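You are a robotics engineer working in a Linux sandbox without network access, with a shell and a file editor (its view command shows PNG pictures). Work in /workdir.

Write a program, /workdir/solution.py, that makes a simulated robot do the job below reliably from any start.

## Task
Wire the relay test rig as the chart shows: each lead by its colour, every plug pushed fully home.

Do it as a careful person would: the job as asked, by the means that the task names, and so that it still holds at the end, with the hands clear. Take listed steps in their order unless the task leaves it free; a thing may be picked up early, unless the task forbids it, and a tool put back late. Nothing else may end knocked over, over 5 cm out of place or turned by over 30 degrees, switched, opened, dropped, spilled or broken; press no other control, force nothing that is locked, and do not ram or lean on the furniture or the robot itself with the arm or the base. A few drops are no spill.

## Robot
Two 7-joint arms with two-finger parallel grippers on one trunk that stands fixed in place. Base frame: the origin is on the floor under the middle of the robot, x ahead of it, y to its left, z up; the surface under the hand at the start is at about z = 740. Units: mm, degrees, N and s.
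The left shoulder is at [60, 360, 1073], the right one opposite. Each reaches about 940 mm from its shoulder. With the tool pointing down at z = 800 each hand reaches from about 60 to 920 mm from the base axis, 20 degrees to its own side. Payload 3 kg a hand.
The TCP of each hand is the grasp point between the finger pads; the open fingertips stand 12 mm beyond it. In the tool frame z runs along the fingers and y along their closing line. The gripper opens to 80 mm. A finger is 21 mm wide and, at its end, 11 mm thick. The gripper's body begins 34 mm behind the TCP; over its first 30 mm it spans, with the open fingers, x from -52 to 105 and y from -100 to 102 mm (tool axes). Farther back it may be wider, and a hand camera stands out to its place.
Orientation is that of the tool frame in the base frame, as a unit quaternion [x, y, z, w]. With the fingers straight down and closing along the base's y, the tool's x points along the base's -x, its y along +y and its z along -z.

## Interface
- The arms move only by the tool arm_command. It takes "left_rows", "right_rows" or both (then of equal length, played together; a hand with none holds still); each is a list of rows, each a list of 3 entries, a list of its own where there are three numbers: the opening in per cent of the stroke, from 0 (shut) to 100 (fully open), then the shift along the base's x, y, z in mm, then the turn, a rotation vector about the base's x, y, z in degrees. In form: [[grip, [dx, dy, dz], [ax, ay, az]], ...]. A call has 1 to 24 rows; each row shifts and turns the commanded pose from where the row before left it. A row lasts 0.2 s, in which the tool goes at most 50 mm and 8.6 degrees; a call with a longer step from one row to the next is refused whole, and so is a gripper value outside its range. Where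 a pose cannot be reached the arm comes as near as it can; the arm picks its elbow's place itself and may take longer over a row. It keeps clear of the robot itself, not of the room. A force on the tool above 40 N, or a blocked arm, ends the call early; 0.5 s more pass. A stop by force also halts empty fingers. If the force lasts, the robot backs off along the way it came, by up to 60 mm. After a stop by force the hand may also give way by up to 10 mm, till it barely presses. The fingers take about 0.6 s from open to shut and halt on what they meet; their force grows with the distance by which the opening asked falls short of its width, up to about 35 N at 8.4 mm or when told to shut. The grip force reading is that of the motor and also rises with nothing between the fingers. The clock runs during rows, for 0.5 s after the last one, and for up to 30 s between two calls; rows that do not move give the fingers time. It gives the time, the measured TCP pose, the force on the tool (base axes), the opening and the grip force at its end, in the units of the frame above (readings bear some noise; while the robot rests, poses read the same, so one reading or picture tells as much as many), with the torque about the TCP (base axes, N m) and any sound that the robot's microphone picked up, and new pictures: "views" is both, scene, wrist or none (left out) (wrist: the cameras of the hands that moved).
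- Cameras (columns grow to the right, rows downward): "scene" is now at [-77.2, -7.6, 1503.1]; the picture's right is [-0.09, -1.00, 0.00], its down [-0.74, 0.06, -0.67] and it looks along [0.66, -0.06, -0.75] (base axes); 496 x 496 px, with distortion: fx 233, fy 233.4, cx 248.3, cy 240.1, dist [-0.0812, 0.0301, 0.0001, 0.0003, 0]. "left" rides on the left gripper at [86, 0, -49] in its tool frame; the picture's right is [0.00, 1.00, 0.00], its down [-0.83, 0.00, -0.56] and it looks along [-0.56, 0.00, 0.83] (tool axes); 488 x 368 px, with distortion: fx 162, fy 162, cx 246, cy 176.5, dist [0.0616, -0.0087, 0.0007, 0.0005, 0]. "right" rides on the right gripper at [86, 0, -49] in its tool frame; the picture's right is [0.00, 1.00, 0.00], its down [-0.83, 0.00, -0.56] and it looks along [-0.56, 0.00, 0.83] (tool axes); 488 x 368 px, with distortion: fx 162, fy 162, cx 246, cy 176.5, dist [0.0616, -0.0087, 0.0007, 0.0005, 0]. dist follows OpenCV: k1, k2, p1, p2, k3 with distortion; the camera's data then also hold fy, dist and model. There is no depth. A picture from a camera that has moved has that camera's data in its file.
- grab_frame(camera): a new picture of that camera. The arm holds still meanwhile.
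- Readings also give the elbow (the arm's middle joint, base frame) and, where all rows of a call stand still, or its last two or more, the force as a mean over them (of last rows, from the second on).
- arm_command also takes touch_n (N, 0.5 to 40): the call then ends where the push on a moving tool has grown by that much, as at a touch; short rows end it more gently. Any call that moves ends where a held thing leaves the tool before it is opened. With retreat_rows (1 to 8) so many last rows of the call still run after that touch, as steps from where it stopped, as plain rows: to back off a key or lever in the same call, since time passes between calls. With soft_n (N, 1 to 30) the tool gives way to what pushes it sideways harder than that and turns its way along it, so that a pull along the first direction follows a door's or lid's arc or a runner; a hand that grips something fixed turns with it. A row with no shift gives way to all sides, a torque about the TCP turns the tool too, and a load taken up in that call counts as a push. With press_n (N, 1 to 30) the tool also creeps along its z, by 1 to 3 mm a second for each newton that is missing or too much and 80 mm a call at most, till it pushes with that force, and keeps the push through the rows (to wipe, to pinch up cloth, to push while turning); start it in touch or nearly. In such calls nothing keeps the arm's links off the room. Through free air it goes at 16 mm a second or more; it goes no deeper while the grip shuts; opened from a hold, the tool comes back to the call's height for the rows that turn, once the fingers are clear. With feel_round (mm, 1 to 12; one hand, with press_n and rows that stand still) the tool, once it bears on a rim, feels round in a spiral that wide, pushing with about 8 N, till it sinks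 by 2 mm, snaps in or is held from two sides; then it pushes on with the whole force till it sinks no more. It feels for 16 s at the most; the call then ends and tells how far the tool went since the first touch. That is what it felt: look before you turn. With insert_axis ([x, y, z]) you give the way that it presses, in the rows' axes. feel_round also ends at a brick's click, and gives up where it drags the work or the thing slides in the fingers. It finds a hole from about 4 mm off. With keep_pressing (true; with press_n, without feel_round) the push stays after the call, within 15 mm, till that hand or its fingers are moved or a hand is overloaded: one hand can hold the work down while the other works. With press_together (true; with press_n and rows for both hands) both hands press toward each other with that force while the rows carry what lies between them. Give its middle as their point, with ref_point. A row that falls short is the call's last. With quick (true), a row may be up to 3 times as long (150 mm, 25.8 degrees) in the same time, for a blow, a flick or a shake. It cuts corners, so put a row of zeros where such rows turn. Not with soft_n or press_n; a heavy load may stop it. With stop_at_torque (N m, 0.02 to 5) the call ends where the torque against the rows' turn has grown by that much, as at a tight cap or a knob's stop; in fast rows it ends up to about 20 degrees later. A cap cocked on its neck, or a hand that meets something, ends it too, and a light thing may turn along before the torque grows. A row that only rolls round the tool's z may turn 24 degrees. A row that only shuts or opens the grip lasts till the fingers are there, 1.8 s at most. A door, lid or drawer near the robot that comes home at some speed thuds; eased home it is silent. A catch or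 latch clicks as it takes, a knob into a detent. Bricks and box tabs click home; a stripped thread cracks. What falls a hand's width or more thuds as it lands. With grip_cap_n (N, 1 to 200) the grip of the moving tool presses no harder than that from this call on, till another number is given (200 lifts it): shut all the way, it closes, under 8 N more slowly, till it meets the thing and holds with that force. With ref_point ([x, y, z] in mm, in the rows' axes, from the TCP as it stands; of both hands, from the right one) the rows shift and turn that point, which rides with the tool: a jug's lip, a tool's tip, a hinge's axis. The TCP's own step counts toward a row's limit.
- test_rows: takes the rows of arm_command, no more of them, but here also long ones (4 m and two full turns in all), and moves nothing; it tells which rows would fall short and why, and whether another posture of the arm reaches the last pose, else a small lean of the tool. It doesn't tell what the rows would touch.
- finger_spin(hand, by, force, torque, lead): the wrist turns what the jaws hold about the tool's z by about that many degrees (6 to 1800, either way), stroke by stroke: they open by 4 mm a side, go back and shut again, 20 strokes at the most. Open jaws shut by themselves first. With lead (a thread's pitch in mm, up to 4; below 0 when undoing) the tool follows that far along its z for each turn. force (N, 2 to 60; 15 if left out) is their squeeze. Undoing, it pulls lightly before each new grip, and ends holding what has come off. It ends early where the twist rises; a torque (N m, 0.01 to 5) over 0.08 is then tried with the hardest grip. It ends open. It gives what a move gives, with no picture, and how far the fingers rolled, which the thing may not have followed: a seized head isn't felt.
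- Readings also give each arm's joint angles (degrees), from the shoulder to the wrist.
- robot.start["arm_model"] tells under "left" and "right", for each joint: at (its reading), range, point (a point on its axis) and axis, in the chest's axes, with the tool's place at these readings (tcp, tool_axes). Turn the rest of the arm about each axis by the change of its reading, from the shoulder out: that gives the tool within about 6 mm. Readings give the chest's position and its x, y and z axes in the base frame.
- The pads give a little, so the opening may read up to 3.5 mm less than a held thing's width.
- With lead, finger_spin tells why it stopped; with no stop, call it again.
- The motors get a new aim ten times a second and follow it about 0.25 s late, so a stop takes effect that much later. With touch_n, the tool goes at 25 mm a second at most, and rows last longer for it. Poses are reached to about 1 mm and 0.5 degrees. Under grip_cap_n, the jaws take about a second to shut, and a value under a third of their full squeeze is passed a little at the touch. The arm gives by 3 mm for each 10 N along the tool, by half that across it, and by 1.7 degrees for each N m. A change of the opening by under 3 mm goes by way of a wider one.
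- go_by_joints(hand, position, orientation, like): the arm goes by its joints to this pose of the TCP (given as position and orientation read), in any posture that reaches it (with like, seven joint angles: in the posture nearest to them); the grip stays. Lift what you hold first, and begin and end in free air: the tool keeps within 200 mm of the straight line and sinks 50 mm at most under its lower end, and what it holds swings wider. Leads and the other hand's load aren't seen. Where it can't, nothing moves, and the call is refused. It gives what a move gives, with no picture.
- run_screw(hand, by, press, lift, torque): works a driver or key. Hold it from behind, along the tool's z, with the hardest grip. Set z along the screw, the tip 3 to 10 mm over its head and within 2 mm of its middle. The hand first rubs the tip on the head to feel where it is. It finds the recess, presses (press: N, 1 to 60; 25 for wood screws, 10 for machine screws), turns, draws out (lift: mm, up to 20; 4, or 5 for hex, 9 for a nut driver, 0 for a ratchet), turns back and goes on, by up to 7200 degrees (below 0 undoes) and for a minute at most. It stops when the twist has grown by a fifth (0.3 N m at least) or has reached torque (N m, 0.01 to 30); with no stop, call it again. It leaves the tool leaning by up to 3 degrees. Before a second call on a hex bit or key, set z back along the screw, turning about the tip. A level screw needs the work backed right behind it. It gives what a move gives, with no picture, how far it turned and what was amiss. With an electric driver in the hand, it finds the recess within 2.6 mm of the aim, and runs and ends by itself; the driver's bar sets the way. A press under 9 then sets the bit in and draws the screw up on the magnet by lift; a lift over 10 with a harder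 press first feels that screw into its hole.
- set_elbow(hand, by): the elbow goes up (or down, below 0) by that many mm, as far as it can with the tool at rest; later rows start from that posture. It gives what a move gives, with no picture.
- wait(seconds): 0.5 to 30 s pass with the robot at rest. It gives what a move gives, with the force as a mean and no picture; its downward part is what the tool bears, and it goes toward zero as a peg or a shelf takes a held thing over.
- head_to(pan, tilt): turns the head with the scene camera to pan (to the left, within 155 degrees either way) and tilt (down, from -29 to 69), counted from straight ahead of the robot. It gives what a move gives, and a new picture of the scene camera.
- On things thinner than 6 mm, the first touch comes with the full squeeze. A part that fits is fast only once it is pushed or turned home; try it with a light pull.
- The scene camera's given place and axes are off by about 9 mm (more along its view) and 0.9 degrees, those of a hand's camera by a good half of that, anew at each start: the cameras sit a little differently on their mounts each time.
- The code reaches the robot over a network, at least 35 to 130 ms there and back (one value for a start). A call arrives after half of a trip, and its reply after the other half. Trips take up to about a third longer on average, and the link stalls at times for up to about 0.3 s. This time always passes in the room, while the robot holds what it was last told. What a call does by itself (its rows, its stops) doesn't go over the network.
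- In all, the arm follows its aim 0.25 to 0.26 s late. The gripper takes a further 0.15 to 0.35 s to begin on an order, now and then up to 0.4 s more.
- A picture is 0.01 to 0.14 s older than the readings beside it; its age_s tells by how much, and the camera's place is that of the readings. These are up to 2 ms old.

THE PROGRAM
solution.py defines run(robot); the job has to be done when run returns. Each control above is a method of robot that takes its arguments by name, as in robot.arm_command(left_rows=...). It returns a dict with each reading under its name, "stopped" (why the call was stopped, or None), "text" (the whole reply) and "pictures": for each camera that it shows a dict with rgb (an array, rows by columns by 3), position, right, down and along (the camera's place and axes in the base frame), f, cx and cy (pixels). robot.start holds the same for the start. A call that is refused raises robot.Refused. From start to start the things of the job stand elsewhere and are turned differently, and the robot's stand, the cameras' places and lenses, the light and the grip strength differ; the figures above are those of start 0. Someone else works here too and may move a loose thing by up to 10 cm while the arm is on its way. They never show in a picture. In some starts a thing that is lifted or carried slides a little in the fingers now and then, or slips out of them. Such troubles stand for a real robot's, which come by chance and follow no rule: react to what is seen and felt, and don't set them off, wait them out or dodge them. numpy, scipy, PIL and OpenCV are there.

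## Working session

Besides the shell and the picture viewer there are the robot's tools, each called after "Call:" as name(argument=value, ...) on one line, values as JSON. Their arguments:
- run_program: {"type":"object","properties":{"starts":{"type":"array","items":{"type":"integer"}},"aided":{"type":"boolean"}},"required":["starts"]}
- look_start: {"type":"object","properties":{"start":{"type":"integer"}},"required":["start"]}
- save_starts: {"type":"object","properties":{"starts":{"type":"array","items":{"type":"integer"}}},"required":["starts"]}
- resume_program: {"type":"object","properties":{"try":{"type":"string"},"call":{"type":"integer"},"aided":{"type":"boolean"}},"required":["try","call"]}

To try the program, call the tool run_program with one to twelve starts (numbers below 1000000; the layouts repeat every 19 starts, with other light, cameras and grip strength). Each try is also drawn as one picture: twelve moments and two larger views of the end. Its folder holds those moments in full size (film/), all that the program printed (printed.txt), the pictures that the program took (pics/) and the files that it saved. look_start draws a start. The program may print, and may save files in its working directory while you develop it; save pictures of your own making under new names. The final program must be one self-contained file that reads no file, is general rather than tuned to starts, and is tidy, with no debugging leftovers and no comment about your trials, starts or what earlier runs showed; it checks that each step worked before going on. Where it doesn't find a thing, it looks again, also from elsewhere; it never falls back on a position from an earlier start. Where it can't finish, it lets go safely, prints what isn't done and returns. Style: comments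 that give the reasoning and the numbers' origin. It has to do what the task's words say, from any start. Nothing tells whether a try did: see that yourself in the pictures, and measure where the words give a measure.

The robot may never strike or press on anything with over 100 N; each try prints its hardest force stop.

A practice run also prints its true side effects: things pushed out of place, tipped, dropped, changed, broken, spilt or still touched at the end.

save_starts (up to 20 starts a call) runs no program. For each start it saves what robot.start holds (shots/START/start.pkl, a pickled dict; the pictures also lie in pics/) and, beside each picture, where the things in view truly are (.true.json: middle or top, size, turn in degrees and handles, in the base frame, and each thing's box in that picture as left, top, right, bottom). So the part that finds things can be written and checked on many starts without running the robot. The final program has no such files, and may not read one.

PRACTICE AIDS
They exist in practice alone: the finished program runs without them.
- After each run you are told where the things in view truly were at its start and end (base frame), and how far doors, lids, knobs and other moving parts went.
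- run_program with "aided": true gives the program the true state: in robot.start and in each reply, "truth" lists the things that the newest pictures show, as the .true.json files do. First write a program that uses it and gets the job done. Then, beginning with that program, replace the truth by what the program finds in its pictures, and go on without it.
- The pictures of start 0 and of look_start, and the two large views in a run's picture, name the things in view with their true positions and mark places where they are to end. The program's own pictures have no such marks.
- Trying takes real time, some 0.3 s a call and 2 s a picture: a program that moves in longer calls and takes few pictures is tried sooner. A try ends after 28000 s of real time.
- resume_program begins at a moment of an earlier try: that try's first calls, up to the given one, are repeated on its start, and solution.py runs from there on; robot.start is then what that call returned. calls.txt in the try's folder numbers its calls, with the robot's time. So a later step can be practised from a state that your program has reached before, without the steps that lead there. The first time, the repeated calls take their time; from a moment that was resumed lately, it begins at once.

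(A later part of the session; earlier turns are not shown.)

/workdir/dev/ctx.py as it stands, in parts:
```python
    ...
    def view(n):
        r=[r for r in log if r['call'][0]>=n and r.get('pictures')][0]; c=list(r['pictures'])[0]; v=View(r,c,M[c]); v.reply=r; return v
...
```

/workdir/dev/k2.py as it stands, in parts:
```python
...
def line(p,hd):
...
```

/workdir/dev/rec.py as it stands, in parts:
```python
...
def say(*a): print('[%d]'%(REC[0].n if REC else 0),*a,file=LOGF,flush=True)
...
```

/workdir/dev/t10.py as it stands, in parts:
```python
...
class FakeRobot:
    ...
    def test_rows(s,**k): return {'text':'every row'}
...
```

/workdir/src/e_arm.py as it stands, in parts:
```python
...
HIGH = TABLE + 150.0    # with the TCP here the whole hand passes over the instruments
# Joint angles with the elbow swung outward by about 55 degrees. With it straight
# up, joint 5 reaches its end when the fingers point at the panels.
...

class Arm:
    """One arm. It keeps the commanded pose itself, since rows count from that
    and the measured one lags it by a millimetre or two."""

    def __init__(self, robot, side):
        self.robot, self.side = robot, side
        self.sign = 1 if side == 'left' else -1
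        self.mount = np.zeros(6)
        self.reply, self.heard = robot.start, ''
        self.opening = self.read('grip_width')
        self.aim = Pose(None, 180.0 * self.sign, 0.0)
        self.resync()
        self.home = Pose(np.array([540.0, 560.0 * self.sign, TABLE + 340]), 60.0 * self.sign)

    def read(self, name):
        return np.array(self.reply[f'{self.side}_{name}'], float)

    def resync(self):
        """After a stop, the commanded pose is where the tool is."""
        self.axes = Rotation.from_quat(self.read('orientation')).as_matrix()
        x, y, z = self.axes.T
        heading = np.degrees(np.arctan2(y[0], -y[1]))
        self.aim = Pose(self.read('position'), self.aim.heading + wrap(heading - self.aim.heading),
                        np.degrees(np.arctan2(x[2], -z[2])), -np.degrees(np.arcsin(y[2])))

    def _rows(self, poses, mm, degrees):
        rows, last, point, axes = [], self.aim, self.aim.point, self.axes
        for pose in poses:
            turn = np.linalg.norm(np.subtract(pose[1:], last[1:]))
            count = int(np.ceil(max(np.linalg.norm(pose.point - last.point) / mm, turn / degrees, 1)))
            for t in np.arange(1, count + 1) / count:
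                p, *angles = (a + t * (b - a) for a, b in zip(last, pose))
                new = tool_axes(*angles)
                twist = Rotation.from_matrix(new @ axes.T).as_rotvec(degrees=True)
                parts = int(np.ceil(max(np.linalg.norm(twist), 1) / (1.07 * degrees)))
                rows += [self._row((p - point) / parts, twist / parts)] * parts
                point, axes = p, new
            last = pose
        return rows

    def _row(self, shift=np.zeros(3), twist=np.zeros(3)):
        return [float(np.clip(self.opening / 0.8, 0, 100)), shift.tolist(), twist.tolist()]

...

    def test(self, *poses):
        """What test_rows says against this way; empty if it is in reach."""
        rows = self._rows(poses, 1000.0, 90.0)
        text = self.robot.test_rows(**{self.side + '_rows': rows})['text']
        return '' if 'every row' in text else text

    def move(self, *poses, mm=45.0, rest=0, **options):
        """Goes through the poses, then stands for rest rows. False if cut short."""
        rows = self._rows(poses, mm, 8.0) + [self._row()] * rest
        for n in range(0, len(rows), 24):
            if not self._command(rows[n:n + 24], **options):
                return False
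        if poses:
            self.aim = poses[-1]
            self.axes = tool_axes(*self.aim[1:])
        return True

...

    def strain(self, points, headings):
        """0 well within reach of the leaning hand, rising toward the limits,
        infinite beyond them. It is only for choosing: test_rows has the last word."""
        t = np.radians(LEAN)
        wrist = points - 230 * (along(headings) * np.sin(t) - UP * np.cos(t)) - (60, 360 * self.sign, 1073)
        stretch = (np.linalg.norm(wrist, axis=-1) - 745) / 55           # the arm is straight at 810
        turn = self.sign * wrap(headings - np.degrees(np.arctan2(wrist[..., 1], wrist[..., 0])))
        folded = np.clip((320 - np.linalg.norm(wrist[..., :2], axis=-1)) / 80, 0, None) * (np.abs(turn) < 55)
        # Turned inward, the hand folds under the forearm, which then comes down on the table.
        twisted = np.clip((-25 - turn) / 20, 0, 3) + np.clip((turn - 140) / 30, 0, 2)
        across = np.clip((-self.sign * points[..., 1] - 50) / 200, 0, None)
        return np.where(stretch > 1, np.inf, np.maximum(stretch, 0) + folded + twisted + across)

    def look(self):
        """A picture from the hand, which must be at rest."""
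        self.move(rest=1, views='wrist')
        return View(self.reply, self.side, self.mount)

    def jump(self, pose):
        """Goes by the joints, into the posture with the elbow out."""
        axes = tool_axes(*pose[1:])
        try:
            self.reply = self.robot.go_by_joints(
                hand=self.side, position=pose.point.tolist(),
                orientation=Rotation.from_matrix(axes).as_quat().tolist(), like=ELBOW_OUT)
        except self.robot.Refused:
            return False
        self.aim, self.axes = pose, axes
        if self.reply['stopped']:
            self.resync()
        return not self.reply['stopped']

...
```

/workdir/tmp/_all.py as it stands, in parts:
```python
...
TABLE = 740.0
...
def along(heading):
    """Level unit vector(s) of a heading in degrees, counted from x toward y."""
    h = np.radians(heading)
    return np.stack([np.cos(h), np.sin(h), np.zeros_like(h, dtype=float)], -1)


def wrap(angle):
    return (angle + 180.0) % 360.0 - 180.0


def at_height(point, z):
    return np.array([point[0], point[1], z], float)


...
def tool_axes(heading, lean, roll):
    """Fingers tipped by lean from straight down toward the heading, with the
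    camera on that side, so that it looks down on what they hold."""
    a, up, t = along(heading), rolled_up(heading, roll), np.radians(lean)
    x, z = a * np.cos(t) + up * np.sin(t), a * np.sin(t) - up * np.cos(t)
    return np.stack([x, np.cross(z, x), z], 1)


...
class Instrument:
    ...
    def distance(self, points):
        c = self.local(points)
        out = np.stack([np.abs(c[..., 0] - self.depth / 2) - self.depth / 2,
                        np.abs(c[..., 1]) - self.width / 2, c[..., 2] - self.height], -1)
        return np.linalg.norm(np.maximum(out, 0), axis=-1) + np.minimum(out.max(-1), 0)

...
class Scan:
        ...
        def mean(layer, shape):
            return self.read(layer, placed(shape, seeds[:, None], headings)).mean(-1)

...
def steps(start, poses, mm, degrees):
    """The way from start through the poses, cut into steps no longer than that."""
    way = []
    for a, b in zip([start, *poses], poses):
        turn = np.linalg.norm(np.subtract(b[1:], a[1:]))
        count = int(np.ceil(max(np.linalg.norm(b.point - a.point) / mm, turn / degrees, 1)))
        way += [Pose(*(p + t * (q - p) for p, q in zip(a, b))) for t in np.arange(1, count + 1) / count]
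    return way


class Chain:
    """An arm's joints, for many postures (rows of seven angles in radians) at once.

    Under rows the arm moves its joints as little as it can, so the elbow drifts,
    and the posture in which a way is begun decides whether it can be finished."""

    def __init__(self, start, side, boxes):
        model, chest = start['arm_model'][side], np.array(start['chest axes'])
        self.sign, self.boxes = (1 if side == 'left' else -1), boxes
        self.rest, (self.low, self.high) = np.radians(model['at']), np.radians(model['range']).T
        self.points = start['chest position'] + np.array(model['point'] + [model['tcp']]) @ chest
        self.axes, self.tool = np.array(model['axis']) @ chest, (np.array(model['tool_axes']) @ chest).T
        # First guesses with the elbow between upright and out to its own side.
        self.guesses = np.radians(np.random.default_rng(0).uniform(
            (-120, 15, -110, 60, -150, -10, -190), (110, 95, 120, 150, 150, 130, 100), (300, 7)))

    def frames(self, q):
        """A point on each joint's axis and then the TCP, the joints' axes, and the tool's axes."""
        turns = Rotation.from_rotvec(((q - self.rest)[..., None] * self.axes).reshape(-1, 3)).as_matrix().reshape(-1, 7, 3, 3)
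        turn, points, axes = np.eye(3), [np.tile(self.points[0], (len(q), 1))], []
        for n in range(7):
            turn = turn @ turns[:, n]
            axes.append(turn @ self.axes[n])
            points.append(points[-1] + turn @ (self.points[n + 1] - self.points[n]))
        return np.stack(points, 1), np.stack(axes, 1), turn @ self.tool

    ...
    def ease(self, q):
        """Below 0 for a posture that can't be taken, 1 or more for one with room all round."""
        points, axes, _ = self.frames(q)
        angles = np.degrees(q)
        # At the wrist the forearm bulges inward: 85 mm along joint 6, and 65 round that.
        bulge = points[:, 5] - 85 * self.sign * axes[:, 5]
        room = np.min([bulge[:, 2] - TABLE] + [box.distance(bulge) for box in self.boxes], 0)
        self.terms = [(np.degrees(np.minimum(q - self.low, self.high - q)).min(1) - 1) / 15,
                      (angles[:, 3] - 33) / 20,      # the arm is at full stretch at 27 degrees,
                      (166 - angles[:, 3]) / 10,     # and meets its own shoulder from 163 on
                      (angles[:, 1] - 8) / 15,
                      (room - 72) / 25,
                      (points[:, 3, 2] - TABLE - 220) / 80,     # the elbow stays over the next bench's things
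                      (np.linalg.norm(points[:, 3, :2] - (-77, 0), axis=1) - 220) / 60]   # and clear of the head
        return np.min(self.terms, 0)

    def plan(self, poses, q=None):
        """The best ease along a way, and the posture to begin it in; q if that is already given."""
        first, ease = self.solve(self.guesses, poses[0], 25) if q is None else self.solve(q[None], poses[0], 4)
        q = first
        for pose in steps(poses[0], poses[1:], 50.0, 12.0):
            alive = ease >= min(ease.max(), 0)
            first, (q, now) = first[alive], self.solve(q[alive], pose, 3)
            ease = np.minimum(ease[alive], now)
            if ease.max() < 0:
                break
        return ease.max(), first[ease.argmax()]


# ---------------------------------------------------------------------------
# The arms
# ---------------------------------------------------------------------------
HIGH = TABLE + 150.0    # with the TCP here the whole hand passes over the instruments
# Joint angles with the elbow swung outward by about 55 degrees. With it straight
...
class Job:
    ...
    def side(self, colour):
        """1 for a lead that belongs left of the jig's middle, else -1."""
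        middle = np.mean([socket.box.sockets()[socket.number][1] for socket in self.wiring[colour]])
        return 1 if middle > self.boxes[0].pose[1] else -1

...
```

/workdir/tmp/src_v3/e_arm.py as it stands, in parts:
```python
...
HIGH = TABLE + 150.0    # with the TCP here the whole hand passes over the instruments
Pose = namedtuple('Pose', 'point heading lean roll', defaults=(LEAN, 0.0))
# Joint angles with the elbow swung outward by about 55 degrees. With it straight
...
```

```bash
cd /workdir && cat > src/e_0chain.py <<'E'

# ---------------------------------------------------------------------------
# Postures
# ---------------------------------------------------------------------------
LEAN = 44.0                 # below 38 the camera meets the lids, above 54 the palm the table
GRIP_Z = TABLE + 16.7       # TCP height at which the leaning fingertips just miss the table
Pose = namedtuple('Pose', 'point heading lean roll', defaults=(LEAN, 0.0))
Leg = namedtuple('Leg', 'first last count ease')


def lifted(pose, z):
    return pose._replace(point=at_height(pose.point, z))


def steps(start, poses, mm=50.0, degrees=12.0):
    """The way from start through the poses, cut into steps no longer than that."""
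    way = []
    for a, b in zip([start, *poses], poses):
        turn = np.linalg.norm(np.subtract(b[1:], a[1:]))
        count = int(np.ceil(max(np.linalg.norm(b.point - a.point) / mm, turn / degrees, 1)))
        way += [Pose(*(p + t * (q - p) for p, q in zip(a, b))) for t in np.arange(1, count + 1) / count]
    return way


class Chain:
    """An arm's joints, for many postures (rows of seven angles in radians) at once.

    Under rows the arm moves its joints as little as it can, so the elbow drifts,
    and the posture in which a way is begun decides whether it can be finished."""

    def __init__(self, start, side):
        model, chest = start['arm_model'][side], np.array(start['chest axes'])
        self.sign, self.boxes = (1 if side == 'left' else -1), []
        self.rest, (self.low, self.high) = np.radians(model['at']), np.radians(model['range']).T
        self.points = start['chest position'] + np.array([*model['point'], model['tcp']]) @ chest
        self.axes, self.tool = np.array(model['axis']) @ chest, (np.array(model['tool_axes']) @ chest).T
        # First guesses have the elbow out to its own side. With it straight up,
        # joint 6 reaches its end when the fingers lean toward the panels.
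        self.guesses = np.radians(np.random.default_rng(0).uniform(
            (-120, 40, 50, 80, -150, 30, -170), (-10, 90, 130, 150, -50, 120, 40), (24, 7)))
        # The ease of a grip on the table goes by the distance from the shoulder and the turn against that line.
        reach, turn = np.meshgrid(np.arange(180, 990, 30.0), np.arange(-180, 181, 15.0), indexing='ij')
        spots = at_height(self.points[0], GRIP_Z) + reach.reshape(-1, 1) * along(0.0)
        self.tables = {lean: self.best([Pose(*pair, lean) for pair in zip(spots, turn.ravel())]).reshape(turn.shape)
                       for lean in (0.0, LEAN)}

    def frames(self, q):
        """A point on each joint's axis and then the TCP, the joints' axes, and the tool's axes."""
        turns = Rotation.from_rotvec(((q - self.rest)[..., None] * self.axes).reshape(-1, 3)).as_matrix().reshape(-1, 7, 3, 3)
        turn, points, axes = np.eye(3), [np.tile(self.points[0], (len(q), 1))], []
        for n in range(7):
            turn = turn @ turns[:, n]
            axes.append(turn @ self.axes[n])
            points.append(points[-1] + turn @ (self.points[n + 1] - self.points[n]))
        return np.stack(points, 1), np.stack(axes, 1), turn @ self.tool

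    def rates(self, q):
        """How each joint shifts and turns the tool, 300 mm counting as a radian; and the tool's place and axes."""
        points, axes, tool = self.frames(q)
        return np.concatenate([np.cross(axes, points[:, 7:] - points[:, :7]) / 300, axes], 2), points[:, 7], tool

    def solve(self, q, poses, rounds):
        """The postures nearest to q that reach the poses (each for an equal share of q), and their ease."""
        goal, axes = (np.repeat(part, len(q) // len(poses), 0)
                      for part in ([pose.point for pose in poses], [tool_axes(*pose[1:]) for pose in poses]))
        for _ in range(rounds):
            rates, point, tool = self.rates(q)
            miss = np.c_[(goal - point) / 300, Rotation.from_matrix(axes @ tool.transpose(0, 2, 1)).as_rotvec()]
            step = (rates @ np.linalg.solve(rates.transpose(0, 2, 1) @ rates + 2e-4 * np.eye(6), miss[..., None]))[..., 0]
            q = np.clip(q + step / np.maximum(np.abs(step).max(1, keepdims=True) / 0.4, 1), self.low, self.high)
        return q, np.clip(np.minimum(self.ease(q), 2 - 100 * np.linalg.norm(miss, axis=1)), -1, 1)

    def ease(self, q):
        """Below 0 for a posture that can't be taken, 1 or more for one with room all round."""
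        points, axes, _ = self.frames(q)
        angles, elbow = np.degrees(q), points[:, 3]
        # At the wrist the forearm bulges inward: 85 mm along joint 6, and 65 round that.
        bulge = points[:, 5] - 85 * self.sign * axes[:, 5]
        room = np.min([bulge[:, 2] - TABLE] + [box.distance(bulge) for box in self.boxes], 0)
        return np.min([(np.degrees(np.minimum(q - self.low, self.high - q)).min(1) - 1) / 15,
                       (angles[:, 3] - 33) / 20,     # the arm is at full stretch at 27 degrees
                       (166 - angles[:, 3]) / 10,    # and meets its own shoulder at about 168
                       (angles[:, 1] - 8) / 15,      # at 0, joints 1 and 3 are in line and spin
                       (angles[:, 2] + 20) / 15,     # the elbow stays on its own side,
                       (elbow[:, 2] - TABLE - 220) / 80,                  # over the next bench's things
                       (np.linalg.norm(elbow[:, :2], axis=1) - 200) / 60,     # and clear of the head
                       (room - 72) / 25], 0)

    def best(self, poses):
        """The ease of the best posture for each pose."""
        return self.solve(np.tile(self.guesses, (len(poses), 1)), poses, 16)[1].reshape(len(poses), -1).max(1)

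    def strain(self, points, headings, lean=LEAN):
        """For grips on the table: 0 for an easy one, up to 2 at the limits, infinite beyond them."""
        away = points[..., :2] - self.points[0, :2]
        turn = wrap(headings - np.degrees(np.arctan2(away[..., 1], away[..., 0])))
        index = np.reshape([(np.linalg.norm(away, axis=-1) - 180) / 30, (turn + 180) / 15], (2, -1))
        ease = map_coordinates(self.tables[min(lean, LEAN)], index, order=1, cval=-1).reshape(np.shape(turn))
        return np.where(ease < -0.3, np.inf, np.clip(1.6 - 2 * ease, 0, 2))

    def swings(self, q, pose):
        """The postures that raising or lowering the elbow leads to from q, the nearest first."""
        idle = np.linalg.svd(self.rates(q[None])[0][0])[0][:, -1]
        fan, ease = self.solve(q + np.r_[0:1.7:17j, 0:-1.7:17j][:, None] * idle, [pose], 6)
        rise = np.diff(self.frames(fan)[0][:, 3, 2].reshape(2, -1))
        onward = (rise * np.sign(rise[:, :1]) > 1) & (ease.reshape(2, -1)[:, 1:] > min(ease[0], 0) - 0.02)
        onward &= (rise[:, :1] * rise[::-1, :1] < 0) | (fan[1::17, 2:3] > fan[0, 2])     # from its top it sinks outward
        reached = np.logical_and.accumulate(onward, 1)
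        return np.r_[fan[:1], fan.reshape(2, -1, 7)[:, 1:].transpose(1, 0, 2)[reached.T]]

    def leg(self, postures, way, worth=0.02):
        """The best of the postures to set out in, and how far to go before the
        elbow is set anew. worth is the ease that one more step makes up for."""
        trail, eases = [postures], []
        for pose in way[:18]:
            q, ease = self.solve(trail[-1], [pose], 3)
            trail.append(q)
            eases.append(ease)
        worst = np.minimum.accumulate(eases)
        score = np.minimum(worst, 0.7) + 0.1 * worst + 3 * np.minimum(worst - 0.1, 0) + worth * np.arange(len(worst))[:, None]
        score[:, 0] += 0.05      # the first needs no swing
        step, n = np.unravel_index(score.argmax(), score.shape)
        return Leg(postures[n], trail[step + 1][n], step + 1, worst[step, n])

    def plan(self, poses, q=None):
        """The least ease along a way and the posture to begin it in, from q or from any posture."""
        way, legs = [poses[0], *steps(poses[0], poses[1:])], []
        postures = self.solve(self.guesses, poses[:1], 16)[0] if q is None else self.swings(q, poses[0])
        while True:
            legs.append(self.leg(postures, way if q is None or legs or len(way) == 1 else way[1:]))
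            way = way[legs[-1].count - (q is None or len(legs) > 1):]
            if legs[-1].ease < 0 or len(way) < 2:
                return min(leg.ease for leg in legs), legs[0].first
            postures = self.swings(legs[-1].last, way[0])
E
python3 - <<'E'
s=open('/workdir/src/e_0chain.py').read()
i=s.index('    def plan(')
s=s[:i]+'''    def plan(self, poses, q=None):
        """The least ease along a way and the posture to begin it in, from q or from any posture."""
        way, legs = steps(poses[0], poses[1:] or poses), []
        if q is None:
            postures, ease = self.solve(self.guesses, poses[:1], 16)
            if ease.max() < 0:
                return ease.max(), None
            postures = postures[ease >= min(ease.max(), 0.3)]
        else:
            postures = self.swings(q, poses[0])
        while True:
            legs.append(self.leg(postures, way))
            here, *way = way[legs[-1].count - 1:]
            if legs[-1].ease < 0 or not way:
                return min(leg.ease for leg in legs), legs[0].first
            postures = self.swings(legs[-1].last, here)
'''
open('/workdir/src/e_0chain.py','w').write(s)

s=open('/workdir/src/e_arm.py').read()
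a=s.index('# Joint angles with the elbow swung'); b=s.index('class Arm:')
s=s[:a]+'''

def smoothed(start, way, span):
    """A running mean over so many steps. Over 6 rows, one swing of a hanging lead, it sets none off."""
    values = np.array([[*pose.point, *pose[1:]] for pose in [start] * (span - 1) + way + way[-1:] * (span - 1)])
    means = [values[n:n + span].mean(0) for n in range(len(values) - span + 1)]
    return [Pose(mean[:3], *mean[3:]) for mean in means]


'''+s[b:]
s=s.replace('''        self.mount = np.zeros(6)
''','''        self.chain, self.mount = Chain(robot.start, side), np.zeros(6)
        self.fence = 620.0      # beyond this x the hand only goes straight on and back, past the chart
''')
a=s.index('    def _rows('); b=s.index('    def _row(self')
s=s[:a]+'''    def _rows(self, poses, mm):
        rows, point, axes = [], self.aim.point, self.axes
        for pose in steps(self.aim, poses, mm, 8.01):
            new = tool_axes(*pose[1:])
            twist = Rotation.from_matrix(new @ axes.T).as_rotvec(degrees=True)
            parts = int(np.ceil(max(np.linalg.norm(twist), 1) / 8.55))
            rows += [self._row((pose.point - point) / parts, twist / parts)] * parts
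            point, axes = pose.point, new
        return rows

'''+s[b:]
a=s.index('    def test(self'); b=s.index('    def move(self')
s=s[:a]+s[b:]
s=s.replace("self._rows(poses, mm, 8.0) +","self._rows(poses, mm) +").replace("def move(self, *poses, mm=45.0,","def move(self, *poses, mm=48.0,")
a=s.index('    def strain(self'); b=s.index('    def look(self')
s=s[:a]+s[b:]
a=s.index('    def jump(self')
s=s[:a]+'''    def joints(self):
        return np.radians(self.read('joint angles'))

    def set_elbow(self, way, worth):
        """Sets the elbow for the first steps of a way; returns that leg of it."""
        postures = self.chain.swings(self.joints(), self.aim)
        leg = self.chain.leg(postures, way, worth)
        now, then = self.chain.frames(np.array([postures[0], leg.first]))[0][:, 3, 2]
        if abs(then - now) > 3:
            self.reply = self.robot.set_elbow(hand=self.side, by=float(then - now))
        return leg

    def ready(self, *poses):
        """Sets the elbow for a short way that is then gone in one; False if no setting will do."""
        return self.set_elbow(steps(self.aim, poses), 10.0).ease > -0.2

    def carry(self, *poses, mm=45.0, span=1, rest=0):
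        """Goes a long way in legs, setting the elbow for each. False if it stops short."""
        way = steps(self.aim, poses, mm, 8.0)
        while way:
            leg = self.set_elbow(way, 0.02)
            part, way = smoothed(self.aim, way[:leg.count], span), way[leg.count:]
            tested = self.robot.test_rows(**{self.side + '_rows': self._rows(part, 48.0)[:24]})['text']
            say('    leg', leg.count, '%.2f' % leg.ease, self.aim.point, self.read('joint angles')) if leg.ease < 0.2 else 0
            if leg.ease < -0.2 or 'every row' not in tested or not self.move(*part, rest=0 if way else rest):
                return False
        return True

    def jump(self, pose, like):
        """Goes by the joints, into the posture nearest to like."""
        axes = tool_axes(*pose[1:])
        try:
            self.reply = self.robot.go_by_joints(
                hand=self.side, position=pose.point.tolist(),
                orientation=Rotation.from_matrix(axes).as_quat().tolist(), like=np.degrees(like).tolist())
        except self.robot.Refused:
            return False
        self.aim, self.axes = pose, axes
        if self.reply['stopped']:
            self.resync()
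        return not self.reply['stopped']

    def gate(self, pose, z):
        """The pose, at least that high and drawn back to the fence."""
        return pose._replace(point=np.array([min(pose.point[0], self.fence), pose.point[1], max(pose.point[2], z)]))

    def travel(self, pose, rest=1):
        """Takes the empty hand over the instruments to a pose; False if there is no way."""
        start, end = lifted(self.aim, max(self.aim.point[2], HIGH)), lifted(pose, max(pose.point[2], HIGH))
        a, b = (start, end) if abs(end.point[1] - start.point[1]) < 60 else (self.gate(start, HIGH), self.gate(end, HIGH))
        # Close to the shoulder the hand gets by only with the fingers turned outward.
        for via in ([a, b], *([a, a._replace(heading=h), b._replace(heading=h), b] for h in (70.0 * self.sign, 120.0 * self.sign))):
            way = [start, *via, end, pose]
            way = [q for p, q in zip([self.aim, *way], way) if not np.allclose([*p.point, *p[1:]], [*q.point, *q[1:]])]
            if self.chain.plan([self.aim, *way], self.joints())[0] > 0.1 and self.carry(*way, rest=rest):
                return True
            if not np.allclose(self.aim.point[:2], start.point[:2], atol=5):
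                break
        # By the joints the tool may sink by 50 mm and swing, hence the extra height.
        for outward in (0, 35, 70):
            above = self.gate(pose, HIGH + 80)._replace(heading=pose.heading + outward * self.sign)
            ease, like = self.chain.plan([above, end, pose])
            if ease > 0:
                say('    jump', above.point, above.heading, self.read('joint angles'))
                self.move(lifted(self.aim, max(self.aim.point[2], HIGH)), self.gate(self.aim, HIGH + 80))
                if self.jump(above, like):
                    return self.carry(end, pose, rest=rest)
        return False

    def park(self):
        """Out to its own side, clear of the other arm and of the head's view."""
        if np.linalg.norm(self.aim.point - self.home.point) > 10:
            self.travel(self.home)
'''
open('/workdir/src/e_arm.py','w').write(s)
E
sed -n 1,45p src/e_arm.py
```

```text
# ---------------------------------------------------------------------------
# The arms
# ---------------------------------------------------------------------------
HIGH = TABLE + 150.0    # with the TCP here the whole hand passes over the instruments


def smoothed(start, way, span):
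    """A running mean over so many steps. Over 6 rows, one swing of a hanging lead, it sets none off."""
    values = np.array([[*pose.point, *pose[1:]] for pose in [start] * (span - 1) + way + way[-1:] * (span - 1)])
    means = [values[n:n + span].mean(0) for n in range(len(values) - span + 1)]
    return [Pose(mean[:3], *mean[3:]) for mean in means]


class Arm:
    """One arm. It keeps the commanded pose itself, since rows count from that
    and the measured one lags it by a millimetre or two."""

    def __init__(self, robot, side):
        self.robot, self.side = robot, side
        self.sign = 1 if side == 'left' else -1
        self.chain, self.mount = Chain(robot.start, side), np.zeros(6)
        self.fence = 620.0      # beyond this x the hand only goes straight on and back, past the chart
        self.reply, self.heard = robot.start, ''
        self.opening = self.read('grip_width')
        self.aim = Pose(None, 180.0 * self.sign, 0.0)
        self.resync()
        self.home = Pose(np.array([540.0, 560.0 * self.sign, TABLE + 340]), 60.0 * self.sign)

    def read(self, name):
        return np.array(self.reply[f'{self.side}_{name}'], float)

    def resync(self):
        """After a stop, the commanded pose is where the tool is."""
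        self.axes = Rotation.from_quat(self.read('orientation')).as_matrix()
        x, y, z = self.axes.T
        heading = np.degrees(np.arctan2(y[0], -y[1]))
        self.aim = Pose(self.read('position'), self.aim.heading + wrap(heading - self.aim.heading),
                        np.degrees(np.arctan2(x[2], -z[2])), -np.degrees(np.arcsin(y[2])))

    def _rows(self, poses, mm):
        rows, point, axes = [], self.aim.point, self.axes
        for pose in steps(self.aim, poses, mm, 8.01):
            new = tool_axes(*pose[1:])
            twist = Rotation.from_matrix(new @ axes.T).as_rotvec(degrees=True)
```

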